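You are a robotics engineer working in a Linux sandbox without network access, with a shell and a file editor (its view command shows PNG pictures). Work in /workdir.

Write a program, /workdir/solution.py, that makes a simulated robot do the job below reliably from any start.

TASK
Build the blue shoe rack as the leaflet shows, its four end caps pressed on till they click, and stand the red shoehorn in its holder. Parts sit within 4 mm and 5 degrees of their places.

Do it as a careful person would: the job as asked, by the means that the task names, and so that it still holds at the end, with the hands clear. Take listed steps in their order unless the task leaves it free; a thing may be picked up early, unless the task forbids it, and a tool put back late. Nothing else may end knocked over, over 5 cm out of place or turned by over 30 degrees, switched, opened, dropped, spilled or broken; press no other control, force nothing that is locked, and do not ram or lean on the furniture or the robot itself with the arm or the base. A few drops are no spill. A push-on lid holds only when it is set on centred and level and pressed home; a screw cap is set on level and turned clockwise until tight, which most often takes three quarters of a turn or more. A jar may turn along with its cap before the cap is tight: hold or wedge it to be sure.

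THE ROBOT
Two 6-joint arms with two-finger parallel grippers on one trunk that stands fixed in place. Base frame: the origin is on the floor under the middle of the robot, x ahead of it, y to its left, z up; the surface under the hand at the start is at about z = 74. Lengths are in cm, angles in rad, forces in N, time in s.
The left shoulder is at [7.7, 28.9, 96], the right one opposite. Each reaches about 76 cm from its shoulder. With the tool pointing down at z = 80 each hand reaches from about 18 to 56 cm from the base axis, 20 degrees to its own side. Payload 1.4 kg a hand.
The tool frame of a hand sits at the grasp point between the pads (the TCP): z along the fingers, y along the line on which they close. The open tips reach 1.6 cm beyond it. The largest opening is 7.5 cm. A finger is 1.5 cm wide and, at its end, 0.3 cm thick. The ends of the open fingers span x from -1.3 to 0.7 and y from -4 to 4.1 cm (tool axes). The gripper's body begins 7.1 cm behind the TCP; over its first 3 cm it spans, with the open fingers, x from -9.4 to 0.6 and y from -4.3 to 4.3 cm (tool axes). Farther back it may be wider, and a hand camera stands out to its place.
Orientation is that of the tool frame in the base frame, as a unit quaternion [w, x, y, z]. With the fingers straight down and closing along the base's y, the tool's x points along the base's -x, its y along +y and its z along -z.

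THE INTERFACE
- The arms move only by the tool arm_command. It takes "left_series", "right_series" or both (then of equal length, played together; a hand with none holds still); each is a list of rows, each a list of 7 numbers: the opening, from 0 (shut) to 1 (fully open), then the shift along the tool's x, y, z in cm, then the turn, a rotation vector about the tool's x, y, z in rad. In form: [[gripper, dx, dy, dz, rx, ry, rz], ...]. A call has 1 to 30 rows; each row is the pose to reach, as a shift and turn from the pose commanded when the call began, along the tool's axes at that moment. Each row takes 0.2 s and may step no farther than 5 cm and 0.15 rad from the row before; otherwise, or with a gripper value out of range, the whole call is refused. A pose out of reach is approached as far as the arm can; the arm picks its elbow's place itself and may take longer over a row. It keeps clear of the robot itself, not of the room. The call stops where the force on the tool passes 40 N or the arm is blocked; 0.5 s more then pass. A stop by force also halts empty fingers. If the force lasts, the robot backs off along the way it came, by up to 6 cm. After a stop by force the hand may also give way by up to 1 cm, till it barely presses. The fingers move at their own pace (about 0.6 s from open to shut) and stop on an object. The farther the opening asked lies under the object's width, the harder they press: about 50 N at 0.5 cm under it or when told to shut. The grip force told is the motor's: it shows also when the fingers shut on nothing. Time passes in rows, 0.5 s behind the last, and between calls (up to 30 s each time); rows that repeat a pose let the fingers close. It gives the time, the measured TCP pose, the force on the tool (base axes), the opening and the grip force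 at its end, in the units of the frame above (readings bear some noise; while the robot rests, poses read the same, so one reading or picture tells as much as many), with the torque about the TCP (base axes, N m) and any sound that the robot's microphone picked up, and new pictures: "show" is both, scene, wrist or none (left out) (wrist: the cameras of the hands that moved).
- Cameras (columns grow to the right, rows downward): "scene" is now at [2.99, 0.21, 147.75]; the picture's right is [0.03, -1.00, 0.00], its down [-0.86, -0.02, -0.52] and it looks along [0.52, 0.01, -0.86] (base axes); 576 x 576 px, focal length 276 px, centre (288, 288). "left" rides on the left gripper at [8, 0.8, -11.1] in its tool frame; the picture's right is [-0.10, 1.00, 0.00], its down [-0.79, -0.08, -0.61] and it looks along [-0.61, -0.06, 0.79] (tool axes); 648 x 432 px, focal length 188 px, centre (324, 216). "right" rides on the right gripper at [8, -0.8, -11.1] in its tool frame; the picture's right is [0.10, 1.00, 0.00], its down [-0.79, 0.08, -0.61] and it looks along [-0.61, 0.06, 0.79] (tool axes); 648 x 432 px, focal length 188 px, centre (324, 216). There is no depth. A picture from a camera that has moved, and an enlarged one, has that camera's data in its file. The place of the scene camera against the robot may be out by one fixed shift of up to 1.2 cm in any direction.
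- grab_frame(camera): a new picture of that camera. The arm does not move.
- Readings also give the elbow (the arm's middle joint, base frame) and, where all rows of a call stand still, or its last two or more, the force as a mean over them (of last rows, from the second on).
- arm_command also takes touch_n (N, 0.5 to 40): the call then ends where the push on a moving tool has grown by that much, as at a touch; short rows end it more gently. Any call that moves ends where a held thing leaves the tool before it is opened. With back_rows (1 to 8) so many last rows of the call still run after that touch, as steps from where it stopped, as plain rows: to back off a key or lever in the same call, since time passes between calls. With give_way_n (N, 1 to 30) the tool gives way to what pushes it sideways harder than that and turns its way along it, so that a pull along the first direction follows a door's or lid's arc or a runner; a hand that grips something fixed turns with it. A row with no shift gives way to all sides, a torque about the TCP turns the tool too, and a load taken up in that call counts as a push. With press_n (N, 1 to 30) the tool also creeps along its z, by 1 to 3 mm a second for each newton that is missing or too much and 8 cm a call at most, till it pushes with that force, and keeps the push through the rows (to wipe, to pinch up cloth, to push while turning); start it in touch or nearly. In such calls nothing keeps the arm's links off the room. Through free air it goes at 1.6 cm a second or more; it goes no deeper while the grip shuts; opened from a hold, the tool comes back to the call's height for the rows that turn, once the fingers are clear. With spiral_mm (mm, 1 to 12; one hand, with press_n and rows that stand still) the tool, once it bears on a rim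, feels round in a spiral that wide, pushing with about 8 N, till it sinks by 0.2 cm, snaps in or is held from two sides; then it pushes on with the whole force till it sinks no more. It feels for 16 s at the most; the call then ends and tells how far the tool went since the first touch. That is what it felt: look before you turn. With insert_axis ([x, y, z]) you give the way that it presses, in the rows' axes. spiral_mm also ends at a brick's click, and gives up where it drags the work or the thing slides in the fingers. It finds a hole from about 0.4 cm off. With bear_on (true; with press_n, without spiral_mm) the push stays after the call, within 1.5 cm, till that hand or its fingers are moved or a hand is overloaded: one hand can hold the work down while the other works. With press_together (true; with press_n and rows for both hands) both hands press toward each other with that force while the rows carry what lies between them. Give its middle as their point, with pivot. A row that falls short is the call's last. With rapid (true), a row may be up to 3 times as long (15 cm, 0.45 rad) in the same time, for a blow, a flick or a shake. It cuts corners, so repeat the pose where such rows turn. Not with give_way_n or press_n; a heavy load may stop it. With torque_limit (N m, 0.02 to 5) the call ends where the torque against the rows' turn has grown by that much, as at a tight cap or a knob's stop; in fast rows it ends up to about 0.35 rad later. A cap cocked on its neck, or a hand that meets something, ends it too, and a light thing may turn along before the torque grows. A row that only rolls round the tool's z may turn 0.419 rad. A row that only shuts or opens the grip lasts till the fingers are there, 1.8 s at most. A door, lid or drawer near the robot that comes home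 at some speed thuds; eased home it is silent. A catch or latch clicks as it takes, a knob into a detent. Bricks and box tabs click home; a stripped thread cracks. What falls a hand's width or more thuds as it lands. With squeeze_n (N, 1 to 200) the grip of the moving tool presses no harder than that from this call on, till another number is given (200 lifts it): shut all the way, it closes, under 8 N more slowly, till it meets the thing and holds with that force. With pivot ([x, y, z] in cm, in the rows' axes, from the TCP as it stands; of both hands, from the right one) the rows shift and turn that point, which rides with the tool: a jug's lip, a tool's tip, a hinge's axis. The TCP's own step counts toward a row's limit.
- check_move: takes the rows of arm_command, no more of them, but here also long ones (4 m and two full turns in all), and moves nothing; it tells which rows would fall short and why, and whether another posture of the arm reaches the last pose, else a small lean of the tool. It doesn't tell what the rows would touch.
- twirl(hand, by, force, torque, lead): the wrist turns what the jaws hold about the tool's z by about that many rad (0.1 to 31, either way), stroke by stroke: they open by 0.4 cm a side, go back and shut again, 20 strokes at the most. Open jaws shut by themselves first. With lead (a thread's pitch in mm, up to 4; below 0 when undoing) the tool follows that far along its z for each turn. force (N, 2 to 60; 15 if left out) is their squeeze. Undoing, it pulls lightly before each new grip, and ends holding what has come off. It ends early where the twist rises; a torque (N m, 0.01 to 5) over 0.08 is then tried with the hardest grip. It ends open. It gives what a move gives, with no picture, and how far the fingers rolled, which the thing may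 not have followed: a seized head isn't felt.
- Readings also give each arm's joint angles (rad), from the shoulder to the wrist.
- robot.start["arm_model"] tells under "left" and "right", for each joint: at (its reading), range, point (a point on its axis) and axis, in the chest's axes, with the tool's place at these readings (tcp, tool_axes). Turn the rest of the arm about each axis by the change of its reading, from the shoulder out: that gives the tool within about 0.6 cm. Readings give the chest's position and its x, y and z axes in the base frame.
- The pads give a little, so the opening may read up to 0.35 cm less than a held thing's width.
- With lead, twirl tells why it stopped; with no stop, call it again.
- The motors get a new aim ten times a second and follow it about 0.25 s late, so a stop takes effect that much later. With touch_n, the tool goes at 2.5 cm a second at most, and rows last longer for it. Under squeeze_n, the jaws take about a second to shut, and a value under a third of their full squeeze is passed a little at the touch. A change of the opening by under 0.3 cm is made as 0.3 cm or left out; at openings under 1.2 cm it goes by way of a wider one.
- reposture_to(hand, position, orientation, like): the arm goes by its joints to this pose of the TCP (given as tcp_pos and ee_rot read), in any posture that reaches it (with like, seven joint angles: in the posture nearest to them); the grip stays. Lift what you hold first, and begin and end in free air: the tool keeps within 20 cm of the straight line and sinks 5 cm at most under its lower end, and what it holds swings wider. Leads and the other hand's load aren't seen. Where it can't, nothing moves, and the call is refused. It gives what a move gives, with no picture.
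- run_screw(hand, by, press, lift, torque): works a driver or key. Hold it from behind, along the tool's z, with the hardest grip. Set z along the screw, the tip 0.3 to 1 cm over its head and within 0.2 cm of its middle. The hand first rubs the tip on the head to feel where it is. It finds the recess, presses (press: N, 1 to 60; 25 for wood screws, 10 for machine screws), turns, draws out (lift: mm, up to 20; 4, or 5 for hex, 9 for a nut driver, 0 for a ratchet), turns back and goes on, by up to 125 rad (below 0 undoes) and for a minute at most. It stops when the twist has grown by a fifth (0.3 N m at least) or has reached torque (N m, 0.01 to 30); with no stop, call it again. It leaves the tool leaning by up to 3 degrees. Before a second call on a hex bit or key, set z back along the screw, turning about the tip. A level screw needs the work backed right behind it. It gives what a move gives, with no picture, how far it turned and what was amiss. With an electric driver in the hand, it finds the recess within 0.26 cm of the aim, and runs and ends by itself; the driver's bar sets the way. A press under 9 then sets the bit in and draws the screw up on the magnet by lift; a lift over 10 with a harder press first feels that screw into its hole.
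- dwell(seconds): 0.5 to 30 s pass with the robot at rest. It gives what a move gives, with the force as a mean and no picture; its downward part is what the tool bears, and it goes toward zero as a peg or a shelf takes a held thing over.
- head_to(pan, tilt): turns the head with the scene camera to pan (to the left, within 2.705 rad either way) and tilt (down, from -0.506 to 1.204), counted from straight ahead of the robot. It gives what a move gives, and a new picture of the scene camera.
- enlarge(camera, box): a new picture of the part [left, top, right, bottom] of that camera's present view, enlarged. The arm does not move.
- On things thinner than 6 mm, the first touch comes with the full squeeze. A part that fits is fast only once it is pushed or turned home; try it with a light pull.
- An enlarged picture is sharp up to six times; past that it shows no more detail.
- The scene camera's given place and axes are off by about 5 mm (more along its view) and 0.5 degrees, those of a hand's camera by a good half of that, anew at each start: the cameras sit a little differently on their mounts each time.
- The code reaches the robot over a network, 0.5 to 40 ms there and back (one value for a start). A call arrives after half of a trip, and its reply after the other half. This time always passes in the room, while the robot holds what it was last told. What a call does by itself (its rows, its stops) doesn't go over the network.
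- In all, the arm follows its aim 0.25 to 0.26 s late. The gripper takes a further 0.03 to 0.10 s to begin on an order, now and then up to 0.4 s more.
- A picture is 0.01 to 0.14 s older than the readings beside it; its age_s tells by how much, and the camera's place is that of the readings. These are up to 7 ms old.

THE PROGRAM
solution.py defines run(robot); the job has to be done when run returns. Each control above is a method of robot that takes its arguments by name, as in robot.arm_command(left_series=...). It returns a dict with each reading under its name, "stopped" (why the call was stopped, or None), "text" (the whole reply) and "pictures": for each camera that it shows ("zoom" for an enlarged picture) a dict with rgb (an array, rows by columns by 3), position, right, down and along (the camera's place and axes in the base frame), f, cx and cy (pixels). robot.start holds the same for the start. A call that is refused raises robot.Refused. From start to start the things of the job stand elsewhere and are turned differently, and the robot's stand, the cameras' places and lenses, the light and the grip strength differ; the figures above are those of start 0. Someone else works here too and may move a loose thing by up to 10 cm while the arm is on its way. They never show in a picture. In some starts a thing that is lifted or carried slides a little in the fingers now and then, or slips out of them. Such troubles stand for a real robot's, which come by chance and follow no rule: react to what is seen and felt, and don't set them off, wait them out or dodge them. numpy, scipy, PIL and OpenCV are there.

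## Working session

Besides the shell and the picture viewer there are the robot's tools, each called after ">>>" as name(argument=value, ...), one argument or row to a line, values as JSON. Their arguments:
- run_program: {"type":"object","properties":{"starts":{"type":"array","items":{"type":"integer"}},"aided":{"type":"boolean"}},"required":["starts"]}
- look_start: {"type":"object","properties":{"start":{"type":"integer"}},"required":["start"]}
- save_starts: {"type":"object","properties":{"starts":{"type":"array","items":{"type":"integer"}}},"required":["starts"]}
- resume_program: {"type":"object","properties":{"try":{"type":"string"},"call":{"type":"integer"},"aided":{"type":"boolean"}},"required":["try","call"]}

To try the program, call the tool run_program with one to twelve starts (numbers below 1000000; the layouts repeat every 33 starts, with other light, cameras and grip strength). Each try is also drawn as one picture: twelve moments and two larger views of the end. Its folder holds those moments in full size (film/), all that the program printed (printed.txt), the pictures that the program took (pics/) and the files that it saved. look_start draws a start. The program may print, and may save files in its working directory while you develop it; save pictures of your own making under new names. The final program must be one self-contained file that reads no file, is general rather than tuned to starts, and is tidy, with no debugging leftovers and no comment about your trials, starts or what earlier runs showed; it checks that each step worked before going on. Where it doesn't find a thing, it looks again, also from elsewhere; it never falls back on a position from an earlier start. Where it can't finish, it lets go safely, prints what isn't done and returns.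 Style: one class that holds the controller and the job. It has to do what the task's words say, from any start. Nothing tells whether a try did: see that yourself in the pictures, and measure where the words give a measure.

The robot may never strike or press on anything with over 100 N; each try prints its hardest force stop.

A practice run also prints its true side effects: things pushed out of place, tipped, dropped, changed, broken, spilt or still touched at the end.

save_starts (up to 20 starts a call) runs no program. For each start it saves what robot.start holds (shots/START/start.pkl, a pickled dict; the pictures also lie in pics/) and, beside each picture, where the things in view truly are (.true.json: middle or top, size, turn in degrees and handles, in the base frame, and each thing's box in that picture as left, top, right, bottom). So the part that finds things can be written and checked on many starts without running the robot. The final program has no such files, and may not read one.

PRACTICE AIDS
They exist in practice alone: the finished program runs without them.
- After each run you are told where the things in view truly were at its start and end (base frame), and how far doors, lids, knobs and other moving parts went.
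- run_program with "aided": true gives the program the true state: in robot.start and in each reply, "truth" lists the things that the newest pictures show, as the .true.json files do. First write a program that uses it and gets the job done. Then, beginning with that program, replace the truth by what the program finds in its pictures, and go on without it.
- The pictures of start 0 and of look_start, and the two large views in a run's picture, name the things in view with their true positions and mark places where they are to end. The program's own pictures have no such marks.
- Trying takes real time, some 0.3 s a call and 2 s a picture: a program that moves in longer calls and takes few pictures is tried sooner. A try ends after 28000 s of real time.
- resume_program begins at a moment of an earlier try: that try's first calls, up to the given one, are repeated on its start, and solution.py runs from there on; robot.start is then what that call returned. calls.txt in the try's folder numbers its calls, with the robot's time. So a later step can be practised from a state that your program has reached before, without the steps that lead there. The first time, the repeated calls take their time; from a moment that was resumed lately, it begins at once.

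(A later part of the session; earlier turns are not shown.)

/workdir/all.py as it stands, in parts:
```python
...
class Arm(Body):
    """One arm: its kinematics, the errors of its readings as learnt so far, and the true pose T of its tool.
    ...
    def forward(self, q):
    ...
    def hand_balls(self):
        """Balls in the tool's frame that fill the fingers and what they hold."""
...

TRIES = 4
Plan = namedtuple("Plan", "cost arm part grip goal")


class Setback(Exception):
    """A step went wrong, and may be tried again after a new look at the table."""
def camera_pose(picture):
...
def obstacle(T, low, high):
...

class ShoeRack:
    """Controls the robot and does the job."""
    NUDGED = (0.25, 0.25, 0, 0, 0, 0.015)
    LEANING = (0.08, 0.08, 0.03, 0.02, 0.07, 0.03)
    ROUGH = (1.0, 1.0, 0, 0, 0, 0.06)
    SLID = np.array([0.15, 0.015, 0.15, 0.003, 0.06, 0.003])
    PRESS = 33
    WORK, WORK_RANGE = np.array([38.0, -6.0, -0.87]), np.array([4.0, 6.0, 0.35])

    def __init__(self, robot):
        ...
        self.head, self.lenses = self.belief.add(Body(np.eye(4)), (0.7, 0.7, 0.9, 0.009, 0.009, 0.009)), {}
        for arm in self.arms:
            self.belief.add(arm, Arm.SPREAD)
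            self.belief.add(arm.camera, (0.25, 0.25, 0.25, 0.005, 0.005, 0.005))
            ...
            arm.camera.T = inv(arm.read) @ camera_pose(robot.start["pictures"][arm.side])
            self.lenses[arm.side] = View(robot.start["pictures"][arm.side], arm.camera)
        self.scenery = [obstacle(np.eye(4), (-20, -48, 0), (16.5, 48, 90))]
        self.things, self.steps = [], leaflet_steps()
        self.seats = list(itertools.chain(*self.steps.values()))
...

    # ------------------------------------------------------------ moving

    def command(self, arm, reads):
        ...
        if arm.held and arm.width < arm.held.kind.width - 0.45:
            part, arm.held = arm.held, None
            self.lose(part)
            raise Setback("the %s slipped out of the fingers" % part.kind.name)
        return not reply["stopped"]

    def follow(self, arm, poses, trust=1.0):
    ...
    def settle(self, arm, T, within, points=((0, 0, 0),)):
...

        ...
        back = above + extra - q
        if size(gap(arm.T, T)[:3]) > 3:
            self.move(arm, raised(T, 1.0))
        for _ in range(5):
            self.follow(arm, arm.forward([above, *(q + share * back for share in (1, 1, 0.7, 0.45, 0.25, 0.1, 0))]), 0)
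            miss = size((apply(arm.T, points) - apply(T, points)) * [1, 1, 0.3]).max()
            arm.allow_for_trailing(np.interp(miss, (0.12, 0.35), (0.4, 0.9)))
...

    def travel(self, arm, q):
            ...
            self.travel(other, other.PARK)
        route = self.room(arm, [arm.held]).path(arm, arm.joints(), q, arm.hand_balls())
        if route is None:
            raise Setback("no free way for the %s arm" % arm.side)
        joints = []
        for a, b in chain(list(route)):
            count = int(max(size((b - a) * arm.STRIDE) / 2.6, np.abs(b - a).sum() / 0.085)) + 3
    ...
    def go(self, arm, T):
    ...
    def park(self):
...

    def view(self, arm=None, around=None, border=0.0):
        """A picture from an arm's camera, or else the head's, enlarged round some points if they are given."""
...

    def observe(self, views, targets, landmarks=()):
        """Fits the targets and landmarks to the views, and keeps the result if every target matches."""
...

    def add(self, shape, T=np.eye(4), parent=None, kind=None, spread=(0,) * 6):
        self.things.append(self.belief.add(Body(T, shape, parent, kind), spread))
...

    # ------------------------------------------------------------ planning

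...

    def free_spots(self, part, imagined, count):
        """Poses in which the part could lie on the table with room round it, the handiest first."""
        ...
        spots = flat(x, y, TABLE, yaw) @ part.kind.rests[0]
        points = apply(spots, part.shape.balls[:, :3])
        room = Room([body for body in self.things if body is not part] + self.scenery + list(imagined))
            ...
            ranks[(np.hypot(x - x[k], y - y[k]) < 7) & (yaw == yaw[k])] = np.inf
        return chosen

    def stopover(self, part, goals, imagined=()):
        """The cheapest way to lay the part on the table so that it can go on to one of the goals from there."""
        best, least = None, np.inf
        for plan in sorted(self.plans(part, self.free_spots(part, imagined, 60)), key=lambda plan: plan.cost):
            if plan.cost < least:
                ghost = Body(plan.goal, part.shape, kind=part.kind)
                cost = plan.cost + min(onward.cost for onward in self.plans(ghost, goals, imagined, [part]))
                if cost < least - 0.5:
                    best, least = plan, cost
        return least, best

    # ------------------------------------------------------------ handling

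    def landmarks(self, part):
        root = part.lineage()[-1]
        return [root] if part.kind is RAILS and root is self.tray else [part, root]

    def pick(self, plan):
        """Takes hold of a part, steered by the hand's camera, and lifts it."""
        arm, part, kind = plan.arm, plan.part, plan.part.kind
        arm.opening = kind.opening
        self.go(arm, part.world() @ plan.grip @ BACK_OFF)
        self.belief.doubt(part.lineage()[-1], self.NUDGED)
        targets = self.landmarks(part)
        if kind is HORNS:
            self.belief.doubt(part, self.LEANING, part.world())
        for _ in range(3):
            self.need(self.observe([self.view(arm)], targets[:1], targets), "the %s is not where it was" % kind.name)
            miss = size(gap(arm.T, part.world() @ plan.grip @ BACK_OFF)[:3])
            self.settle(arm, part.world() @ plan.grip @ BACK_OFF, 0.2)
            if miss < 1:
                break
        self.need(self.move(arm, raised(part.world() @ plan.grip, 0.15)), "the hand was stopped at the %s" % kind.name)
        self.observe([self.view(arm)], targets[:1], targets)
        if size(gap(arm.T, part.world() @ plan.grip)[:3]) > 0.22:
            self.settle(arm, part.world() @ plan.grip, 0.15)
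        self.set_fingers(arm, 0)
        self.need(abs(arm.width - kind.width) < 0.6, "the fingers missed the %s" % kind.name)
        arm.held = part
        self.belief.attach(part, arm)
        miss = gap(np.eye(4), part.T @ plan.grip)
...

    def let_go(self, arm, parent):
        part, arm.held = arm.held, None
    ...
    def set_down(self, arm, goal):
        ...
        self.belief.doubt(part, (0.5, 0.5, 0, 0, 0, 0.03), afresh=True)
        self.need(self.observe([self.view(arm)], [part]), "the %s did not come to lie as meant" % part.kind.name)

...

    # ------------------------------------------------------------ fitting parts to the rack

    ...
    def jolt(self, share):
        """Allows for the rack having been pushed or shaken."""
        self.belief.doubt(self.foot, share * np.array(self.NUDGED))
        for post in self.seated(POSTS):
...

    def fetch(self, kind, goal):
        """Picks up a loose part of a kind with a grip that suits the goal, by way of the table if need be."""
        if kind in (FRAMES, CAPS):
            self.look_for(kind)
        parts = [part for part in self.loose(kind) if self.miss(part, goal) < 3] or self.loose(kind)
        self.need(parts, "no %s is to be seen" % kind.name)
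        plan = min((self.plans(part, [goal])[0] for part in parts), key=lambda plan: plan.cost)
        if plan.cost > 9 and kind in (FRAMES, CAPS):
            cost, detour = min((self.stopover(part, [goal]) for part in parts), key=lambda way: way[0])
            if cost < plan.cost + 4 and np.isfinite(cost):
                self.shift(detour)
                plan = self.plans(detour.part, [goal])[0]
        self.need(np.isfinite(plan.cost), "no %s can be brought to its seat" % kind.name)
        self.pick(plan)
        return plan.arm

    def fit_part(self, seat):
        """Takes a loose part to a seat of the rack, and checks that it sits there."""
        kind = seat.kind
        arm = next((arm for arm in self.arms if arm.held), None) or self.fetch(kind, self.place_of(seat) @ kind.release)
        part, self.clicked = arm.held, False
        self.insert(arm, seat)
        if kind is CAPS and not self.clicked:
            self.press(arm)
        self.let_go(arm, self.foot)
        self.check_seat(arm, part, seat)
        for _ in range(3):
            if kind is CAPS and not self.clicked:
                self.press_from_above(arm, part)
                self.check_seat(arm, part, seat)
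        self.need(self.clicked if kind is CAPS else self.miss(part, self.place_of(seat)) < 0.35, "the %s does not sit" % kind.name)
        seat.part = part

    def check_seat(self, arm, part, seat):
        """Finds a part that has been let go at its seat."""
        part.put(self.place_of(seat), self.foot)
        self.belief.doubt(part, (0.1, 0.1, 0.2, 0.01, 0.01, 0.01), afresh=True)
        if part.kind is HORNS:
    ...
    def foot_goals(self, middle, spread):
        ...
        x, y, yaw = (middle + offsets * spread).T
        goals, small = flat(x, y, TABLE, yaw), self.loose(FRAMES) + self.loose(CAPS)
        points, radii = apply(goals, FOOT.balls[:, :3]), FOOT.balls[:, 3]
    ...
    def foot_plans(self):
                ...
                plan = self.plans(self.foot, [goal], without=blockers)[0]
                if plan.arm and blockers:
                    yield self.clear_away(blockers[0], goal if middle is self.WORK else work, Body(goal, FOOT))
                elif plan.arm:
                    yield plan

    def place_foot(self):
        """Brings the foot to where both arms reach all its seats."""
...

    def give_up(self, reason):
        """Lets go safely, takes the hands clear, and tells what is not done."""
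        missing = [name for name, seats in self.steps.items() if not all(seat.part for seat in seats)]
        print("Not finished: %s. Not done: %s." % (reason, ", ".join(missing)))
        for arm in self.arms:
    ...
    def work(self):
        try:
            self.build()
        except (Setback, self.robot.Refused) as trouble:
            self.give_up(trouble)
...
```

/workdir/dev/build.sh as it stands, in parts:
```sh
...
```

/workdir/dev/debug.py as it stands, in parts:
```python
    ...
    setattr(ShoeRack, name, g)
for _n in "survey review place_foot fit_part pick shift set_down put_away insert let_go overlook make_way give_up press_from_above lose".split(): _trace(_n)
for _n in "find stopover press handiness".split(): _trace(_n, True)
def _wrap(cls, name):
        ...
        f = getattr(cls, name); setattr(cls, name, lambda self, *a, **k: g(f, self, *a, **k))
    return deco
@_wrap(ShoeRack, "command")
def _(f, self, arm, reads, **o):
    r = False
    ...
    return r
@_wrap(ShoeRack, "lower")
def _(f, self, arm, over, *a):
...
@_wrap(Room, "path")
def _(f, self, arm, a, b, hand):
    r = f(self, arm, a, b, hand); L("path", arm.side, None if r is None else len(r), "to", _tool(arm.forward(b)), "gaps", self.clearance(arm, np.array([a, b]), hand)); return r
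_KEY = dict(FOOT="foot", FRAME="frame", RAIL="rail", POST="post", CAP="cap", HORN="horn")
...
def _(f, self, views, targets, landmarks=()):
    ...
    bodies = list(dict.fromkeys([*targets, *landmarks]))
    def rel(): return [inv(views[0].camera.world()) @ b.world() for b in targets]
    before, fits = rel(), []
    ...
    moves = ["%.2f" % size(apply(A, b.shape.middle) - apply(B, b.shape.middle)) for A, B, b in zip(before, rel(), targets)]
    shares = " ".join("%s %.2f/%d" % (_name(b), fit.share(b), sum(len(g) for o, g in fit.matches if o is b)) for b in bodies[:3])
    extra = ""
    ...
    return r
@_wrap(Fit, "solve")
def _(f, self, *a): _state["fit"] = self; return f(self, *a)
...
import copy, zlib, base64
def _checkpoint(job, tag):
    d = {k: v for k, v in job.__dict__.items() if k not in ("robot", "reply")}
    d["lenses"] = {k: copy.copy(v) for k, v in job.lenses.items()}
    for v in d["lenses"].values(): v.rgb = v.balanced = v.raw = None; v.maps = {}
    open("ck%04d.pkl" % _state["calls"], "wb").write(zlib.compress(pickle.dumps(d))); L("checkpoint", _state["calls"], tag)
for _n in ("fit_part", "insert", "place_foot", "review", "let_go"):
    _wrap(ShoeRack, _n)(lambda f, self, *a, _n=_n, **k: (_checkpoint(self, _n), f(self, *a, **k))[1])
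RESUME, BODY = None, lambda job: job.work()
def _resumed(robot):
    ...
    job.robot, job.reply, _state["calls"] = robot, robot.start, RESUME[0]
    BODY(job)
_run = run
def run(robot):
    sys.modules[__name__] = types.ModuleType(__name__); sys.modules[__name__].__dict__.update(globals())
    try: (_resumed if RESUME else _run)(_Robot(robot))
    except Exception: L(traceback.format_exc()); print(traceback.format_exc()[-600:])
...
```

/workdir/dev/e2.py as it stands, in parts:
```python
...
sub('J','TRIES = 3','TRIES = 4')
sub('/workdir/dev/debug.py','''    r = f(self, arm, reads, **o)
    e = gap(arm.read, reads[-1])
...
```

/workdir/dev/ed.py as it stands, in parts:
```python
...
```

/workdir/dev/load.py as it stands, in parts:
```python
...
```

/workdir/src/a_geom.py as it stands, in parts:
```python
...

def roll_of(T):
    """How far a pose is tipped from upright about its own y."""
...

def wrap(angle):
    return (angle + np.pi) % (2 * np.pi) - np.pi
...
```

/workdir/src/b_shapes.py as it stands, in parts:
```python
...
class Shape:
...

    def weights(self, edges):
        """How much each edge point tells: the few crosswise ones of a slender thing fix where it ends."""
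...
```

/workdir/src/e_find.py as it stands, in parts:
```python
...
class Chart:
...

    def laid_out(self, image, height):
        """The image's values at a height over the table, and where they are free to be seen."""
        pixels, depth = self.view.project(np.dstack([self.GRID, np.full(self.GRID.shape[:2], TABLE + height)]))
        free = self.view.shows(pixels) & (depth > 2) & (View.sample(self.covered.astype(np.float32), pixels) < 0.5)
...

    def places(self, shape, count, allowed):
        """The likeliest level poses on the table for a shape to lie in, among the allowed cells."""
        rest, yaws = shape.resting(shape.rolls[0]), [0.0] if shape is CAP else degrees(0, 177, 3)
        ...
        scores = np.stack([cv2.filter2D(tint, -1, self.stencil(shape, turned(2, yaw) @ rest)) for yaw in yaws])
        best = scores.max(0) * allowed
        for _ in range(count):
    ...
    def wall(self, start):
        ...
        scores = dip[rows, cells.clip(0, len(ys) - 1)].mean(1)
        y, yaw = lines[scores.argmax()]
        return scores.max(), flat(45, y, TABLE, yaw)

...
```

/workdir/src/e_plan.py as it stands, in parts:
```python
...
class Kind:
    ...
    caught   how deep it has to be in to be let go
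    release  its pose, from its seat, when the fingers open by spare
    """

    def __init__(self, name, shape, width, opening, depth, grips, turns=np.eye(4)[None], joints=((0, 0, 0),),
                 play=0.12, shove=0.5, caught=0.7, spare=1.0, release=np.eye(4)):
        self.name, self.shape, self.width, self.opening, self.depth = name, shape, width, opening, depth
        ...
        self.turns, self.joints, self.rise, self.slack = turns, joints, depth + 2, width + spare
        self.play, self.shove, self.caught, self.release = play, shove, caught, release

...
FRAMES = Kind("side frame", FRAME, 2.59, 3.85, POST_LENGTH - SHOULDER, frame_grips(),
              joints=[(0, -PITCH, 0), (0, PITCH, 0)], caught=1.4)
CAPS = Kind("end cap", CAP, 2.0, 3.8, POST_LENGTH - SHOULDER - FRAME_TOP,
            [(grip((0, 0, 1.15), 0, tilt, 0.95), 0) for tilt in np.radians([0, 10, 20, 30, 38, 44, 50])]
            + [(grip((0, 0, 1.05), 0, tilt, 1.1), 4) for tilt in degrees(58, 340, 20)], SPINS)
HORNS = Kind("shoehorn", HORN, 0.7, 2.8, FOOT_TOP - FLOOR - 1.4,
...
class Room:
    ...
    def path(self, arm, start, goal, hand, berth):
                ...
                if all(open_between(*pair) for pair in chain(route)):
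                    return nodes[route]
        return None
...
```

```bash
cd /workdir/dev && cat > e4.py <<'EOF'
from ed import *
between('A','def roll_of(T):','def wrap(angle)','')
sub('B','''    def weights(self, edges):''','''    def roll_in(self, T):
        """That of the rolls which comes nearest to the pose T."""
        return min(self.rolls, key=lambda roll: size((spin(1, roll)[2] - T[2, :3]) * [0.1, 0, 1]))

    def weights(self, edges):''')
sub('F','''    def places(self, shape, count, allowed):
        """The likeliest level poses on the table for a shape to lie in, among the allowed cells."""''','''    def places(self, shape, count, room):
        """The likeliest level poses on the table for a shape to lie in, clear of the blocks of a room."""''')
sub('F','best = scores.max(0) * allowed','best = scores.max(0) * (room.distance(self.level(1)) > 0.5)')
sub('F','''    def laid_out(self, image, height):''','''    def level(self, height):
        return np.dstack([self.GRID, np.full(self.GRID.shape[:2], TABLE + height)])

    def laid_out(self, image, height):''')
sub('F','self.view.project(np.dstack([self.GRID, np.full(self.GRID.shape[:2], TABLE + height)]))','self.view.project(self.level(height))')
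sub('P','''    release  its pose, from its seat, when the fingers open by spare
''','''    release  its pose, from its seat, when the fingers open by spare
    tumble   how far it has to be tipped to fall back from one face to the next
''')
sub('P','spare=1.0, release=np.eye(4)):','spare=1.0, release=np.eye(4), tumble=0.0):')
sub('P','self.play, self.shove, self.caught, self.release = play, shove, caught, release','self.play, self.shove, self.caught, self.release, self.tumble = play, shove, caught, release, tumble')
sub('P','(0, PITCH, 0)], caught=1.4)','(0, PITCH, 0)], caught=1.4, tumble=1.0)')
sub('P','degrees(58, 340, 20)], SPINS)','degrees(58, 340, 20)], SPINS, tumble=1.45)')

sub('J','''TRIES = 4
Plan = namedtuple("Plan", "cost arm part grip goal")
''','''TRIES = 8
Plan = namedtuple("Plan", "cost arm part grip goal")
Guess = namedtuple("Guess", "cost T spread views")
''')
sub('J','''class ShoeRack:''','''def cheapest(options):
    return min(options, key=lambda option: option.cost)


class ShoeRack:''')
sub('J','''    ROUGH = (1.0, 1.0, 0, 0, 0, 0.06)
''','''    ROUGH = (1.0, 1.0, 0, 0, 0, 0.06)
    TOSSED = (0.8, 0.8, 0.7, 0.06, 0.06, 0.06)
''')
sub('J','    NUDGED = (0.25, 0.25, 0, 0, 0, 0.015)','    NUDGED = np.array([0.25, 0.25, 0, 0, 0, 0.015])')
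sub('J','share * np.array(self.NUDGED)','share * self.NUDGED')
sub('J','''    WORK, WORK_RANGE''','''    LOOKOUTS = np.array([(55.0, -28), (68, -35), (35, -35), (58, -5), (50, 15), (68, 5), (55, 35), (32, 20)])
    WORK, WORK_RANGE''')
between('J','''        self.things, self.steps = [], leaflet_steps()''','''    # ------------------------------------------------------------ moving''','''        self.steps, self.clicked, self.eyes = leaflet_steps(), False, [None]
        self.seats = list(itertools.chain(*self.steps.values()))
        self.things, self.lost, self.trail = [], {}, []
        self.foot, self.tray, self.stand = self.holders = self.add(FOOT, BASES), self.add(TRAY), self.add(STAND)
        for y in TRAY_SLOTS:
            self.add(RAIL, RAILS, pose((0, y, 2.0)) @ LYING, self.tray, (0.02, 0.03, 0.05, 0.002, 0.002, 0))
        self.add(HORN, HORNS, flat(STAND_SLOTS[0], 0, STAND_FLOOR, -QUARTER), self.stand, self.LEANING)
        for x in STAND_SLOTS[1:]:
            self.add(POST, POSTS, pose((x, 0, STAND_FLOOR)), self.stand, (0.04, 0.04, 0.02, 0.004, 0.004, 0))
        for body in [*self.holders, *(self.add(seat.kind.shape, seat.kind) for seat in self.seats if seat.bearer is POSTS)]:
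            self.lose(body)

    def add(self, shape, kind=None, T=np.eye(4), parent=None, spread=(0,) * 6):
        self.things.append(self.belief.add(Body(T, shape, parent, kind), spread))
        return self.things[-1]

    def lose(self, body, homes=()):
        """Marks a body to be looked for, first at some homes (parent, pose). A holder still counts as being in the way."""
        self.lost[body] = list(homes)
        if body in self.things and body not in self.holders:
            self.things.remove(body)

    def regain(self, body):
        del self.lost[body]
        if body not in self.things:
            self.things.append(body)

    def loose(self, *kinds):
        return [thing for thing in self.things if thing.kind in kinds and thing not in self.seated(*kinds)]

    def seated(self, *kinds):
        return [seat.part for seat in self.seats if seat.part and seat.kind in kinds]

    def free_arms(self):
        return [arm for arm in self.arms if not arm.held]

    @staticmethod
    def need(condition, otherwise):
        if not condition:
            raise Setback(otherwise)

''')
sub('J','''            part, arm.held = arm.held, None
            self.lose(part)
''','''            part, arm.held = arm.held, None
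            part.put(part.world())
            self.lose(part, self.trail)
''')
sub('J','''        if size(gap(arm.T, T)[:3]) > 3:
            self.move(arm, raised(T, 1.0))
        for _ in range(5):
            self.follow(arm, arm.forward([above, *(q + share * back for share in (1, 1, 0.7, 0.45, 0.25, 0.1, 0))]), 0)
''','''        way = arm.forward([above, *(q + share * back for share in (1, 1, 0.7, 0.45, 0.25, 0.1, 0))])
        near = size(gap(arm.T, T)[:3]) < 3 or self.move(arm, raised(T, 1.0))
        for _ in range(5):
            self.need(near and self.follow(arm, way, 0), "the %s hand met something" % arm.side)
''')
sub('J','''        route = self.room(arm, [arm.held]).path(arm, arm.joints(), q, arm.hand_balls())
        if route is None:
            raise Setback("no free way for the %s arm" % arm.side)
        joints = []
        for a, b in chain(list(route)):''','''        room, joints = self.room(arm, [arm.held]), []
        routes = (room.path(arm, arm.joints(), q, arm.hand_balls(), berth) for berth in (2.2, 1.4, 0.8, 0.4))
        route = next(filter(None, routes), None)
        self.need(route, "there is no free way for the %s arm" % arm.side)
        for a, b in chain(route):''')
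sub('P','return nodes[route]','return list(nodes[route])')

between('J','''    def view(self, arm=None''','''    def observe(self''','''    def screens(self, arm):
        """The bodies and the balls that may block the sight of an arm's camera, or else the head's."""
        balls = np.vstack([each.balls(each.joints()) for each in self.arms if each is not arm])
        return self.things + ([arm, *arm.fingers] if arm else []), balls

    def view(self, arm=None, around=None, border=0.0):
        """A picture from an arm's camera, or else the head's, enlarged round some points if they are given."""
        name, lens = arm.side if arm else "scene", self.lenses[arm]
        if around is None:
            picture = self.robot.grab_frame(camera=name)["pictures"][name]
        else:
            pixels, depth = lens.project(np.reshape(around, (-1, 3)))
            half = ((np.ptp(pixels, axis=0) / 2 + border * lens.f / max(depth.min(), 3)) / lens.size).max()
            half = np.ceil(np.clip(half, 1 / 12, 1 / 2) * 72) / 72 * lens.size
            centre = np.clip((pixels.min(0) + pixels.max(0)) / 2, half, lens.size - half).round()
            picture = self.robot.enlarge(camera=name, box=np.r_[centre - half, centre + half].round().tolist())["pictures"]["zoom"]
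        return View(picture, lens.camera, *self.screens(arm))

    def sees(self, arm, body):
        """Whether most of a body is in the sight of an arm's camera, or else the head's."""
        lens, (solids, balls) = self.lenses[arm], self.screens(arm)
        points = np.vstack([body.hull(), apply(body.world(), body.shape.balls[:, :3])])
        pixels, depth = lens.project(points)
        covered = hidden(lens.camera.world()[:3, 3], points, [each for each in solids if body not in each.lineage()], balls)
        return (lens.shows(pixels) & (depth > 2) & ~covered).mean() > 0.5

    def closeups(self, body, border, eyes):
        return [self.view(arm, body.hull(), border) for arm in eyes if self.sees(arm, body)]

''')
sub('J','self.lenses[arm.side] = View','self.lenses[arm] = View')
between('J','''    def add(self, shape, T=np.eye(4), parent=None, kind=None''','''    # ------------------------------------------------------------ planning''','''    def family(self, body):
        """A body, and all that rides on it."""
        return [body] + [thing for thing in self.things if body in thing.lineage()[1:]]

    def weigh(self, body, guess):
        """Fits a body near a guessed pose. The cost grows by the share of unmatched edges, and where something else lies."""
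        body.put(guess.T)
        self.belief.doubt(body, guess.spread, afresh=True)
        family, balls = self.family(body), body.shape.balls
        fit = Fit(self.belief, guess.views, [body] + [each for each in family[1:] if each.kind is not RAILS]).search().refine()
        T = body.T
        fit.undo()
        gaps = Room([thing for thing in self.things if thing not in family]).distance(apply(T, balls[:, :3])) - balls[:, 3]
        return guess._replace(cost=guess.cost + 1 - fit.share(weighted=True) + ((gaps < -0.35).mean() > 0.3), T=T)

    def guesses(self, body, view, eyes):
        """Sets of poses in which a body may lie where a view hints at it: on the table, and then on other things."""
        shape, family = body.shape, self.family(body)
        chart = Chart(view, [thing for thing in self.things if thing not in family] + self.scenery)
        for place in chart.places(shape, 4, Room(self.scenery)):
            body.put(place @ shape.resting(shape.rolls[0]))
            views, ray = self.closeups(body, 5, eyes), view.camera.world()[:3, 3] - body.middle()
            for lift in [0] if body in self.holders else [0, 1.5, 3]:
                yield [Guess(0.05 * (lift > 0) + 0.05 * (roll != shape.rolls[0]),
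                             shifted(place, lift * ray / ray[2]) @ turned(2, yaw) @ shape.resting(roll),
                             self.TOSSED if lift else self.ROUGH, views)
                       for roll in shape.rolls for yaw in degrees(0, 315, 45 if shape is CAP and roll == QUARTER else 180)[:-1]]

    def find(self, body, view, eyes):
        """Searches a view of the table for a body, and fits it to close-ups."""
        best = Guess(1 - body.shape.match, body.world(), self.ROUGH, [])
        for guesses in self.guesses(body, view, eyes):
            best = cheapest([best] + [self.weigh(body, guess) for guess in guesses])
            if best.cost < 0.27:
                break
        body.put(best.T)
        self.belief.doubt(body, best.spread, afresh=True)
        return self.observe(best.views, [body], [each for each in self.family(body) if each.kind is not RAILS])

    def find_at_home(self, part, eyes):
        for part.parent, part.T in self.lost[part]:
            self.belief.doubt(part, np.hypot(self.LEANING, (0, 0, 0.6, 0, 0, 0)), part.world(), afresh=True)
            if self.observe(self.closeups(part, 3, eyes), [part], [part.parent]):
                return True
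        return False

    def scan(self, arm, bodies):
        """Looks for lost bodies with an arm's camera, or else the head's, the largest first."""
        view, eyes, missed = self.view(arm), list(dict.fromkeys([*self.eyes, arm])), []
        landmarks = [body for body in self.holders if arm and body not in self.lost and self.sees(arm, body)]
        if landmarks:
            self.observe([view], landmarks[:1], landmarks)
        for body in sorted(bodies, key=lambda body: -body.shape.radius):
            if self.find_at_home(body, eyes) or body.shape not in missed and self.find(body, view, eyes):
                self.regain(body)
            else:
                missed.append(body.shape)

    def overlook(self, arm, point):
        """Takes an arm's camera to where it looks down on a point of the table."""
        heading = np.arctan2(*(point[:2] - arm.base[:2])[::-1])
        tools = np.array([tool((*(point[:2] - back * np.array([np.cos(yaw), np.sin(yaw)])), TABLE + 25), yaw, tilt)
                          for yaw in heading + np.radians([0, -20, 20]) for back in (12, 6, 18, 26) for tilt in (0, 0.3)])
        costs = self.room(arm).strain(arm, tools, arm.opening)
        if np.isfinite(costs).any():
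            self.go(arm, tools[costs.argmin()])

    def get_ready(self):
        """Turns the head to the table, raises the arms out of its view, and learns how the hands' cameras sit."""
        picture = self.robot.head_to(pan=0.0, tilt=0.95)["pictures"]["scene"]
        self.head.T, self.lenses[None] = camera_pose(picture), View(picture, self.head)
        for arm in self.arms:
            self.move(arm, raised(arm.T, max(0, TABLE + 30 - arm.T[2, 3])), 3)
        self.park()
        for arm in self.arms:
            self.observe([self.view(arm, np.vstack([finger.hull()[:4] for finger in arm.fingers]), 2)], arm.fingers)

    def survey(self):
        """Finds the holders, what stands round them and the small parts, and learns how the arms' readings err."""
        self.scan(None, [body for body in self.holders if body in self.lost])
        self.need_holders()
        chart = Chart(self.view(), self.things)
        edge, half = chart.leaflet()
        self.scenery[1:] = [obstacle(chart.wall(self.stand.hull()[:, 1].min()), (-60, -30, 0), (60, 0.5, 100)),
                            obstacle(edge, (0, -half, 0), (20, half, 35)),
                            obstacle(flat(45, self.tray.hull()[:, 1].max() + 6, TABLE), (-30, 0, 0), (50, 40, 18))]
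        self.scan(None, self.lost)
        for arm, holder in zip(self.arms, (self.tray, self.stand)):
            for target in (self.foot, holder):
                self.overlook(arm, target.middle())
                self.observe([self.view(arm)], [target], [self.foot, holder, *self.loose(FRAMES)])
        self.eyes = [None, *self.arms]
        if self.lost:
            self.review()

    def need_holders(self):
        self.need(not any(body in self.lost for body in self.holders), "the foot, the rails or the posts are not to be seen")

    def inspect(self):
        """Checks that the parts built in so far are still at their seats."""
        seats = [seat for seat in self.seats if seat.part and seat.kind is not CAPS]
        rack = [self.foot] + [seat.part for seat in seats]
        self.jolt(1)
        views = [self.view(arm, np.vstack([body.hull() for body in rack]), 2) for arm in self.eyes if self.sees(arm, self.foot)]
        fit = Fit(self.belief, views, rack).solve(self.foot)
        if fit.share(self.foot) < FOOT.match:
            return fit.undo()
        fit.accept()
        for seat in seats:
            if fit.share(seat.part) < 0.55 * seat.part.shape.match:
                self.lose(seat.part, [(self.foot, seat.T)])
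                seat.part = None

    def review(self):
        """Parks the arms, checks that all things are where they were, and searches for those that are not."""
        self.park()
        for body in [thing for thing in self.things if thing.parent is None and thing not in self.lost]:
            self.belief.doubt(body, self.NUDGED)
            if not self.observe(self.closeups(body, 4, [None]), [body]):
                self.belief.doubt(body, 2 * self.NUDGED)
                views = self.closeups(body, 4, self.eyes)
                if views and not self.observe(views, [body]):
                    self.lose(body)
        if self.foot not in self.lost:
            self.inspect()
        for arm in (None, self.right, self.left):
            if self.lost:
                self.scan(arm, self.lost)
        for point in self.LOOKOUTS:
            arm = self.arms[int(point[1] < 0)]
            if self.lost and not arm.held:
                self.overlook(arm, point)
                self.scan(arm, self.lost)
        self.need_holders()

''')
sub('F','''        y, yaw = lines[scores.argmax()]
        return scores.max(), flat(45, y, TABLE, yaw)''','''        y, yaw = lines[scores.argmax()]
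        return flat(45, y, TABLE, yaw)''')
sub('J','degrees(0, 315, 45 if shape is CAP and roll == QUARTER else 180)[:-1]','degrees(0, 360, 45 if shape is CAP and roll == QUARTER else 180)[1:]')

# planning
sub('J','''        for arm in self.arms:
            room = self.room(arm, [part, *without], imagined)''','''        for arm in self.free_arms():
            room = self.room(arm, [part, *without], imagined)''')
between('J','''    def free_spots(self''','''        points = apply(spots''','''    def free_spots(self, part, roll, count, imagined=()):
        """Poses in which the part, tipped by roll, could lie on the table with room round it, the handiest first."""
        yaws = [0.0] if part.kind is CAPS and not roll else degrees(0, 340, 20)
        x, y, yaw = (grid.ravel() for grid in np.meshgrid(np.arange(25, 62, 2.0), np.arange(-48, 40, 2.0), yaws))
        spots = flat(x, y, TABLE, yaw) @ part.shape.resting(roll)
''')
sub('J','''        return chosen
''','''        return np.reshape(chosen, (-1, 4, 4))
''')
between('J','''    def stopover(self''','''    def let_go(self''','''    def stopover(self, part, goals, imagined=()):
        """The cheapest way to lay the part on the table so that it can go on to one of the goals, with the whole cost."""
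        best, spots = Plan(np.inf, None, part, None, None), self.free_spots(part, part.shape.roll_in(part.world()), 60, imagined)
        for plan in sorted(self.plans(part, spots), key=lambda plan: plan.cost):
            if plan.cost < best.cost:
                ghost = Body(plan.goal, part.shape, kind=part.kind)
                cost = plan.cost + cheapest(self.plans(ghost, goals, imagined, [part])).cost
                if cost < best.cost - 0.5:
                    best = plan._replace(cost=cost)
        return best

    def next_move(self, parts, goal, bearable):
        """A plan that takes one of some parts to the goal if that costs no more than is bearable.

        Otherwise it lays a part down more handily, or tips one that has fallen over back toward upright.
        """
        plan = cheapest(self.plans(part, [goal])[0] for part in parts)
        if plan.cost > bearable and parts[0].parent not in (self.tray, self.stand):
            plan = cheapest([plan._replace(cost=plan.cost + 4)] + [self.stopover(part, [goal]) for part in parts])
        for part in parts:
            roll = part.shape.roll_in(part.world())
            if roll and part.kind.tumble and not plan.arm:
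                spots = self.free_spots(part, roll - np.sign(roll) * part.kind.tumble, 120)
                plan = cheapest([plan] + self.plans(part, raised(spots, 0.5)))
        return plan

    def backwardness(self, part, goal):
        """Parts at the goal are taken first, then those that lie about, and last those on which another lies."""
        if part.parent not in (self.tray, self.stand):
            return int(self.miss(part, goal) > 3)
        strays = Room([other for other in self.loose(part.kind) if not other.parent])
        return 2 + int(strays.distance(apply(part.world(), part.shape.balls[:, :3])).min() < 1.2)

    # ------------------------------------------------------------ handling

    def spot(self, arm, part):
        """Fits a part that is to be picked up, and its holder, to the picture of the hand's camera."""
        root = part.lineage()[-1]
        return self.observe([self.view(arm)], [root if root is self.tray else part], [root])

    def grasp(self, plan):
        """Brings the fingers from above a part round it, steered by the hand's camera, and shuts them."""
        arm, part, kind = plan.arm, plan.part, plan.part.kind
        self.belief.doubt(part.lineage()[-1], self.NUDGED)
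        if kind is HORNS:
            self.belief.doubt(part, self.LEANING, part.world())
        for _ in range(3):
            if not self.spot(arm, part):
                self.belief.doubt(arm, self.BENT, arm.T @ pose(-Arm.TIP))
                self.belief.doubt(part, self.BENT)
                self.need(self.spot(arm, part), "the %s is not where it was" % kind.name)
            miss = size(gap(arm.T, part.world() @ plan.grip @ BACK_OFF)[:3])
            self.settle(arm, part.world() @ plan.grip @ BACK_OFF, 0.2)
            if miss < 1:
                break
        self.need(self.move(arm, raised(part.world() @ plan.grip, 0.15)), "the hand was stopped at the %s" % kind.name)
        self.spot(arm, part)
        if size(gap(arm.T, part.world() @ plan.grip)[:3]) > 0.22:
            self.settle(arm, part.world() @ plan.grip, 0.15)
        self.set_fingers(arm, 0)
        self.need(abs(arm.width - kind.width) < 0.6, "the fingers missed the %s" % kind.name)

    def pick(self, plan):
        """Takes hold of a part and lifts it."""
        arm, part, kind = plan.arm, plan.part, plan.part.kind
        arm.opening, above = kind.opening, part.world() @ plan.grip @ BACK_OFF
        self.trail = [(part.parent, part.T)] if part.parent else []
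        self.go(arm, above)
        try:
            self.grasp(plan)
        except Setback:
            self.set_fingers(arm, kind.opening)
            self.move(arm, above)
            self.lose(part, self.trail)
            raise
        arm.held = part
        self.belief.attach(part, arm)
        miss = gap(np.eye(4), part.T @ plan.grip)
        part.T = step(miss * [1, 0, 1, 0, 1, 0]) @ inv(plan.grip)
        self.belief.doubt(part, (0.03, 0.05, 0.03, 0.015, 0.01, 0.015), arm.T)
        self.need(self.move(arm, raised(arm.T, kind.rise)), "the %s could not be lifted" % kind.name)

''')
sub('J','''    SLID =''','''    BENT = (0.15, 0.15, 0.15, 0.012, 0.012, 0.012)
    SLID =''')
between('J','''        self.need(self.observe([self.view(arm)], [part]), "the %s did not come''','''    # ------------------------------------------------------------ fitting parts''','''        lying = raised(part.shape.resting(part.shape.roll_in(goal)), TABLE)
        if size(goal[2, 2:] - lying[2, 2:]) > 0.02 or not self.observe([self.view(arm)], [part]):
            self.lose(part)

    def shift(self, plan):
        """Moves a part to another place on the table."""
        self.pick(plan)
        self.belief.doubt(plan.part, (0.1, 0.1, 0.1, 0.05, 0.03, 0.02), plan.arm.T)
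        self.observe([self.view(plan.arm)], [plan.part])
        self.set_down(plan.arm, plan.goal)
        if plan.part in self.lost:
            self.review()

    def put_away(self, arm):
        """Lays the held part on any free spot that the arm reaches with its present grip, to be looked at anew."""
        part, room = arm.held, self.room(arm, [arm.held])
        for roll, drop in itertools.product((*part.shape.rolls, 0), (0.0, 0.7)):
            spots = raised(self.free_spots(part, roll, 200), drop)[:, None] @ part.kind.turns[None, ::3]
            costs = room.station(arm, part.kind, spots @ inv(part.T), part.kind.slack)
            if np.isfinite(costs).any():
                self.set_down(arm, spots.reshape(-1, 4, 4)[costs.argmin()])
                return self.lose(part)
        raise Setback("there is no room to lay the %s down" % part.kind.name)

''')
between('J','''    def fetch(self''','''    def check_seat(self''','''    def fetch(self, kind, goal):
        """Picks up a loose part of a kind with a grip that suits the goal, by way of the table if need be."""
        for bearable in (9, 99, 99, 99, 99, 99):
            ranks = {part: self.backwardness(part, goal) for part in self.loose(kind)}
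            self.need(ranks, "no %s is to be seen" % kind.name)
            plans = (self.next_move([part for part in ranks if ranks[part] == rank], goal, bearable)
                     for rank in sorted(set(ranks.values())))
            plan = next((plan for plan in plans if plan.arm), None)
            self.need(plan, "no %s is within reach" % kind.name)
            if plan.goal is goal:
                self.pick(plan)
                return plan.arm
            self.shift(plan)
        raise Setback("no %s can be brought to its seat" % kind.name)

    def sits(self, part, seat):
        return self.miss(part, self.place_of(seat)) < 0.35

    def fit_part(self, seat):
        """Takes a loose part to a seat of the rack, and checks that it sits there."""
        kind = seat.kind
        arm = next((arm for arm in self.arms if arm.held), None) or self.fetch(kind, self.place_of(seat) @ kind.release)
        part, self.clicked = arm.held, False
        self.trail.append((self.foot, inv(self.foot.T) @ self.place_of(seat)))
        self.insert(arm, seat)
        if kind is CAPS and not self.clicked:
            self.press(arm)
        self.let_go(arm, self.foot)
        self.check_seat(arm, part, seat)
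        for _ in range(3):
            if kind is CAPS and not self.clicked:
                self.press_from_above(arm, part)
                self.check_seat(arm, part, seat)
        self.need(self.clicked if kind is CAPS else self.sits(part, seat), "the %s does not sit" % kind.name)
        return part

''')
sub('J','''                self.lose(part)
                raise Setback("the %s is not at''','''                self.lose(part, self.trail)
                raise Setback("the %s is not at''')
sub('J','self.loose(FRAMES) + self.loose(CAPS)','self.loose(FRAMES, CAPS)',2)
sub('J','''                if plan.arm and blockers:
                    yield self.clear_away(blockers[0], goal if middle is self.WORK else work, Body(goal, FOOT))
                elif plan.arm:
                    yield plan''','''                if plan.arm and blockers:
                    plan = self.clear_away(blockers[0], goal if middle is self.WORK else work, Body(goal, FOOT))
                if plan.arm:
                    yield plan''')
between('J','''    def place_foot(self''','''    def give_up(self''','''    def place_foot(self, allowed):
        """Brings the foot to where both arms reach all its seats, unless it is no farther from there than allowed."""
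        for limit in [allowed] + [1.8] * 10:
            offset = np.r_[self.foot.T[:2, 3] - self.WORK[:2], wrap(yaw_of(self.foot.T) - self.WORK[2])]
            if size(offset / self.WORK_RANGE) < limit:
                return
            plan = next(self.foot_plans(), None)
            self.need(plan or limit < 1.8, "the foot cannot be brought within reach")
            if plan:
                self.shift(plan)
        raise Setback("the foot does not stay within reach")

    def clear_away(self, part, T, *imagined):
        """A plan that lays a frame or a cap where it is handy for a rack at the pose T."""
        rack = self.skeleton(T, POSTS, *[FRAMES] * (part.kind is CAPS))
        return self.stopover(part, self.places_for(part.kind, T), [*rack, *imagined])

    def make_way(self):
        """Moves frames and caps that the growing rack would put out of reach."""
        for part in self.loose(FRAMES, CAPS):
            rack = self.skeleton(self.foot.T, POSTS, *[FRAMES] * (part.kind is CAPS))
            if part in self.things and self.handiness(part, rack, self.loose(POSTS)) > max(self.handiness(part) + 2, 6):
                plan = self.clear_away(part, self.foot.T)
                if plan.arm:
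                    self.shift(plan)

    def open_steps(self):
        return [name for name, seats in self.steps.items() if not all(seat.part for seat in seats)]

    def advance(self):
        """Fills the farthest empty seat of the first step that is not done."""
        seats = [seat for seat in self.steps[self.open_steps()[0]] if not seat.part]
        kind = seats[0].kind
        for arm in self.arms:
            if arm.held and arm.held.kind is not kind:
                self.put_away(arm)
                self.review()
        if not self.seated(RAILS):
            self.place_foot(1.8)
        if kind is POSTS and not self.seated(POSTS):
            self.make_way()
        seat = max(seats, key=lambda seat: size(self.place_of(seat)[:3, 3] - self.arms[kind is not RAILS].base))
        present = [part for part in self.loose(kind) if kind is not CAPS and part.parent is self.foot and self.sits(part, seat)]
        seat.part = present[0] if present else self.fit_part(seat)

    def recover(self):
        """Lays down what is better gripped anew, and has a new look at everything."""
        for arm in self.arms:
            if arm.held and arm.held.kind in (BASES, FRAMES, CAPS):
                self.put_away(arm)
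        self.review()

    def attempt(self, action, *arguments):
        """Tries an action until it works."""
        for tries in range(1, TRIES + 1):
            try:
                if tries > 1:
                    self.recover()
                return action(*arguments)
            except Setback as setback:
                print("Setback:", setback)
                if tries == TRIES:
                    raise

    def assemble(self):
        """Works through the leaflet, and looks the rack over after each of its steps."""
        for _ in range(2 * len(self.seats)):
            before = self.open_steps()
            self.attempt(self.advance)
            if self.open_steps() != before:
                self.attempt(self.review)
            if not self.open_steps():
                return
        raise Setback("parts keep leaving their seats")

''')
sub('J','''        missing = [name for name, seats in self.steps.items() if not all(seat.part for seat in seats)]
        print("Not finished: %s. Not done: %s." % (reason, ", ".join(missing)))''','''        print("Stopped because %s. Not done: %s." % (reason, ", ".join(self.open_steps()) or "the last check"))''')
sub('J','''            self.build()
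''','''            self.get_ready()
            self.attempt(self.survey)
            self.attempt(self.place_foot, 1.2)
            self.assemble()
''')
D='/workdir/dev/debug.py'
sub(D,'''def _(f, self, arm, a, b, hand):
    r = f(self, arm, a, b, hand); L("path", arm.side,''','''def _(f, self, arm, a, b, hand, berth):
    r = f(self, arm, a, b, hand, berth); L("path", arm.side, berth,''')
sub(D,'for o, g in fit.matches if o is b','for o, _, g in fit.matches if o is b')
sub(D,'''    def rel(): return [inv(views[0]''','''    if not views: L("obs none", _fmt(targets[0])); return f(self, views, targets, landmarks)
    def rel(): return [inv(views[0]''')
sub(D,'make_way give_up press_from_above lose"','make_way give_up press_from_above lose scan inspect"')
sub(D,'"find stopover press handiness"','"find stopover press handiness next_move"')
sub(D,'''@_wrap(Fit, "solve")''','''@_wrap(ShoeRack, "inspect")
def _(f, self):
    r = f(self); fit = _state["fit"]; L("INSPECT", len(fit.views), " ".join("%s %.2f" % (_name(b)[:2], fit.share(b)) for b in fit.targets)); return r
@_wrap(ShoeRack, "weigh")
def _(f, self, body, guess):
    r = f(self, body, guess); _state.setdefault("w", []).append("%.2f" % r.cost); return r
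@_wrap(ShoeRack, "guesses")
def _(f, self, body, view, eyes):
    _state["g"] = _state.get("g", 0) + 1; n = _state["g"]; seen = [view]
    try:
        for gs in f(self, body, view, eyes):
            seen += [v for v in gs[0].views if v not in seen]
            try: yield gs
            finally: L("guesses", _name(body), _pose(gs[0].T), len(gs[0].views), *_state.pop("w", []))
    finally:
        L("search g%03d" % n); open("g%03d.pkl" % n, "wb").write(pickle.dumps(dict(job=_plain(self), body=body, truth=_state["truth"], views=[(v.raw, v.camera, v.solids, v.balls) for v in seen])))
@_wrap(Fit, "solve")''')
sub(D,'''def _checkpoint(job, tag):
''','''def _plain(job):
''')
sub(D,'''    open("ck%04d.pkl" % _state["calls"], "wb").write(zlib.compress(pickle.dumps(d)))''','''    return d
def _checkpoint(job, tag):
    open("ck%04d.pkl" % _state["calls"], "wb").write(zlib.compress(pickle.dumps(_plain(job))))''')
sub(D,'("fit_part", "insert", "place_foot", "review", "let_go")','("advance", "insert", "place_foot", "review", "let_go")')
sub(D,'RESUME, BODY = None, lambda job: job.work()','''def _go_on(job):
    try: job.assemble()
    except Setback as e: job.give_up(e)
RESUME, BODY = None, None''')
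sub(D,'    BODY(job)\n','    (BODY or _go_on)(job)\n')
sub(D,'(_resumed if RESUME else _run)(_Robot(robot))','(_resumed if RESUME else (lambda r: BODY(ShoeRack(r))) if BODY else _run)(_Robot(robot))')
EOF
python3 e4.py && cd .. && dev/build.sh dev; cat dev/vis.py dev/lint.py
```

```text
2063 solution.py
unused: [] long lines: [506]
import sys,pickle,glob,time,json; sys.path.insert(0,'/workdir/dev')
from mont import mont
exec(compile(''.join(open(f).read() for f in sorted(glob.glob('/workdir/src/[a-z]_*.py'))),'all.py','exec'))
open('/workdir/all.py','w').write(''.join(open(f).read() for f in sorted(glob.glob('/workdir/src/[a-z]_*.py'))))
np.set_printoptions(precision=3, suppress=True, linewidth=170)
def camT(p): return pose(p['position'],Rotation.from_matrix(np.stack([p['right'],p['down'],p['along']],1)).as_matrix())
def handT(r,h):
    q=r[h+'_ee_rot']; return pose(r[h+'_tcp_pos'],Rotation.from_quat([*q[1:],q[0]]).as_matrix())
def draw(view,targets,k=1,gain=1.4):
    im=np.clip(view.rgb*gain,0,255).astype(np.uint8); im=cv2.resize(im,None,fx=k,fy=k,interpolation=cv2.INTER_CUBIC)
    F=Fit.__new__(Fit); F.views,F.targets=[view],targets
    for v,b,e in F.visible_edges():
        px=view.project(apply(b.world(),e[:,:3]))[0]
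        for u in (px+.5)*k-.5: cv2.circle(im,(int(u[0]*16),int(u[1]*16)),10,(255,255,0),-1,cv2.LINE_AA,4)
    return im
def deg(g): return np.r_[g[:3],np.degrees(g[3:])]
import ast,sys,builtins,re,symtable
src=open('/workdir/solution.py').read().split('# ================================================================ development only')[0]
t=ast.parse(src); defined=set(); used={}
for n in ast.walk(t):
    if isinstance(n,ast.Attribute):
        if isinstance(n.ctx,ast.Store): defined.add(n.attr)
        else: used.setdefault(n.attr,[]).append(n)
    if isinstance(n,ast.ClassDef):
        for m in n.body:
            if isinstance(m,ast.FunctionDef): defined.add(m.name)
            if isinstance(m,ast.Assign): defined|={x.id for g in m.targets for x in ast.walk(g) if isinstance(x,ast.Name)}
for c in [n for n in t.body if isinstance(n,ast.ClassDef)]:
    cs=[c]+[b for b in t.body if isinstance(b,ast.ClassDef) and b.name in [getattr(x,'id','') for x in c.bases]]
    own={m.name for k in cs for m in k.body if isinstance(m,ast.FunctionDef)}|{x.id for k in cs for m in k.body if isinstance(m,ast.Assign) for g in m.targets for x in ast.walk(g) if isinstance(x,ast.Name)}
    own|={n.attr for k in cs for n in ast.walk(k) if isinstance(n,ast.Attribute) and isinstance(n.ctx,ast.Store) and getattr(n.value,'id','')=='self'}
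    sig={m.name:m for k in cs[::-1] for m in k.body if isinstance(m,ast.FunctionDef)}
    for n in ast.walk(c):
        if isinstance(n,ast.Attribute) and getattr(n.value,'id','')=='self' and n.attr not in own: print('UNDEFINED',c.name,n.attr,n.lineno)
        if isinstance(n,ast.Call) and isinstance(n.func,ast.Attribute) and getattr(n.func.value,'id','')=='self' and n.func.attr in sig and not any(isinstance(a,ast.Starred) for a in n.args):
            a=sig[n.func.attr].args; k=len(a.args)-(not sig[n.func.attr].decorator_list); g=len(n.args)+len(n.keywords)
            if g<k-len(a.defaults) or (g>k and not a.vararg): print('ARGS',n.func.attr,n.lineno)
import numpy as np
known=set(dir(np.ndarray)+dir(list)+dir(dict)+dir(str)+dir(set))|{'cost','arm','part','grip','goal','_replace'}
for a,ns in used.items():
    for n in ns:
        if getattr(n.value,'id','') in 'arm kind part seat plan view body fit room chart thing lens shape other'.split() and a not in defined|known: print('UNKNOWN attr',a,n.lineno)
st=symtable.symtable(src,'s','exec'); G={s.get_name() for s in st.get_symbols() if s.is_assigned() or s.is_imported() or s.is_namespace()}
def walk(s):
    for y in s.get_symbols():
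        if y.is_global() and y.is_referenced() and y.get_name() not in G and not hasattr(builtins,y.get_name()): print('UNDEFINED name',y.get_name(),'in',s.get_name())
    for c in s.get_children(): walk(c)
walk(st)
print('unused:',[d for d in sorted(defined|G) if len(re.findall(r'\b%s\b'%d,src))==1 and d!='run'],'long lines:',[i+1 for i,l in enumerate(src.split('\n')) if len(l)>132])
```

```bash
cd /workdir/dev && cat > e5.py <<'EOF'
from ed import *
between('J','    def need_holders(self):','    def inspect(self)','')
sub('J','''        self.need_holders()
        chart''','''        self.need(self.lost.keys().isdisjoint(self.holders), "the foot, the rails or the posts are not to be seen")
        chart''')
sub('J','''        self.need_holders()
''','')
sub('J','''                self.regain(body)
            else:
                missed.append(body.shape)''','''                self.regain(body)
            else:
                missed += [FRAME, CAP] if body is self.foot else [body.shape]''')
sub('J','''        if fit.share(self.foot) < FOOT.match:
            return fit.undo()
        fit.accept()
        for seat in seats:
            if fit.share(seat.part) < 0.55 * seat.part.shape.match:''','''        fit.undo()
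        for seat in seats:
            if fit.share(self.foot) > FOOT.match and fit.share(seat.part) < 0.55 * seat.part.shape.match:''')
D='/workdir/dev/debug.py'
sub(D,'''@_wrap(ShoeRack, "lower")''','''DROPS = {}
@_wrap(ShoeRack, "pick")
def _(f, self, plan):
    k = plan.part.kind.name; n = _state[k] = _state.get(k, 0) + 1; d = DROPS.get((k, n))
    _state["drop"] = d and [np.random.default_rng(int(abs(self.tray.T[0, 3]) * 1000) + n).uniform(*d), None]
    return f(self, plan)
@_wrap(ShoeRack, "command")
def _(f, self, arm, reads):
    d = _state.get("drop")
    if d and arm.held and arm.opening == 0:
        if d[1] is None: d[1] = arm.aim[:3, 3].copy()
        far = [k for k, r in enumerate(reads) if size(r[:3, 3] - d[1]) > d[0]]
        if far:
            _state["drop"] = None; f(self, arm, reads[:far[0] + 1]); L("FORCED DROP %.1f" % d[0], _fmt(arm.held))
            arm.opening = arm.width + 1.5; f(self, arm, [arm.aim] * 4); arm.opening = 0; f(self, arm, [arm.aim] * 6)
    return f(self, arm, reads)
@_wrap(ShoeRack, "lower")''')
EOF
python3 e5.py && cd .. && dev/build.sh dev; sed -n 506p solution.py; cd dev; cat >> load.py <<'EOF'
def old(run,n):
    job=ck(run,n)
    if not hasattr(job,'lost'):
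        job.lost,job.trail,job.holders,job.eyes={},[],(job.foot,job.tray,job.stand),[None,*job.arms]
        job.lenses={None:job.lenses['scene'],job.left:job.lenses['left'],job.right:job.lenses['right']}
    return job
def tl(T): return "(%.1f %.1f %.1f|h%.0f t%.0f l%.0f)" % (*T[:3, 3], np.degrees(np.arctan2(-T[0, 1], T[1, 1])), np.degrees(np.arccos(-T[2, 2].clip(-1, 1))), np.degrees(np.arcsin(T[2, 1])))
def ps(T): return "(%.1f %.1f %.1f|%.0f up%.2f)" % (*T[:3, 3], np.degrees(yaw_of(T)),T[2,2])
def pl(a): return "none" if not a.arm else "%.1f %s %s -> %s"%(a.cost,a.arm.side,tl(a.part.world()@a.grip),ps(a.goal))
EOF
ls ../runs/021_start11/ck* | tail -8; cat > q5.py <<'EOF'
from load import *
n=int(sorted(glob.glob('/workdir/runs/021_start11/ck*'))[-1][-8:-4]); job=old('021_start11',n)
print([ps(p.world()) for p in job.loose(FRAMES)], ps(job.foot.T), job.open_steps())
seat=[s for s in job.steps['side frames'] if not s.part][0]
t=time.time(); print(pl(job.next_move(job.loose(FRAMES),job.place_of(seat),9)),time.time()-t)
EOF
python3 q5.py
```

```text
2073 solution.py
unused: [] long lines: [506]
            score = np.mean([self.share(body, weighted=True) for body in wanted]) + self.share() - 0.002 * away @ self.stiffness @ away
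../runs/021_start11/ck0436.pkl
../runs/021_start11/ck0453.pkl
../runs/021_start11/ck0466.pkl
../runs/021_start11/ck0498.pkl
../runs/021_start11/ck0506.pkl
../runs/021_start11/ck0518.pkl
../runs/021_start11/ck0527.pkl
../runs/021_start11/ck0536.pkl
['(76.4 -31.6 74.0|7 up1.00)'] (37.2 -3.7 74.0|-55 up1.00) ['side frames', 'end caps', 'upper rails', 'shoehorn']
19.1 right (75.1 -35.8 77.0|h7 t55 l0) -> (45.1 -14.8 89.8|-55 up1.00) 0.9839498996734619
```

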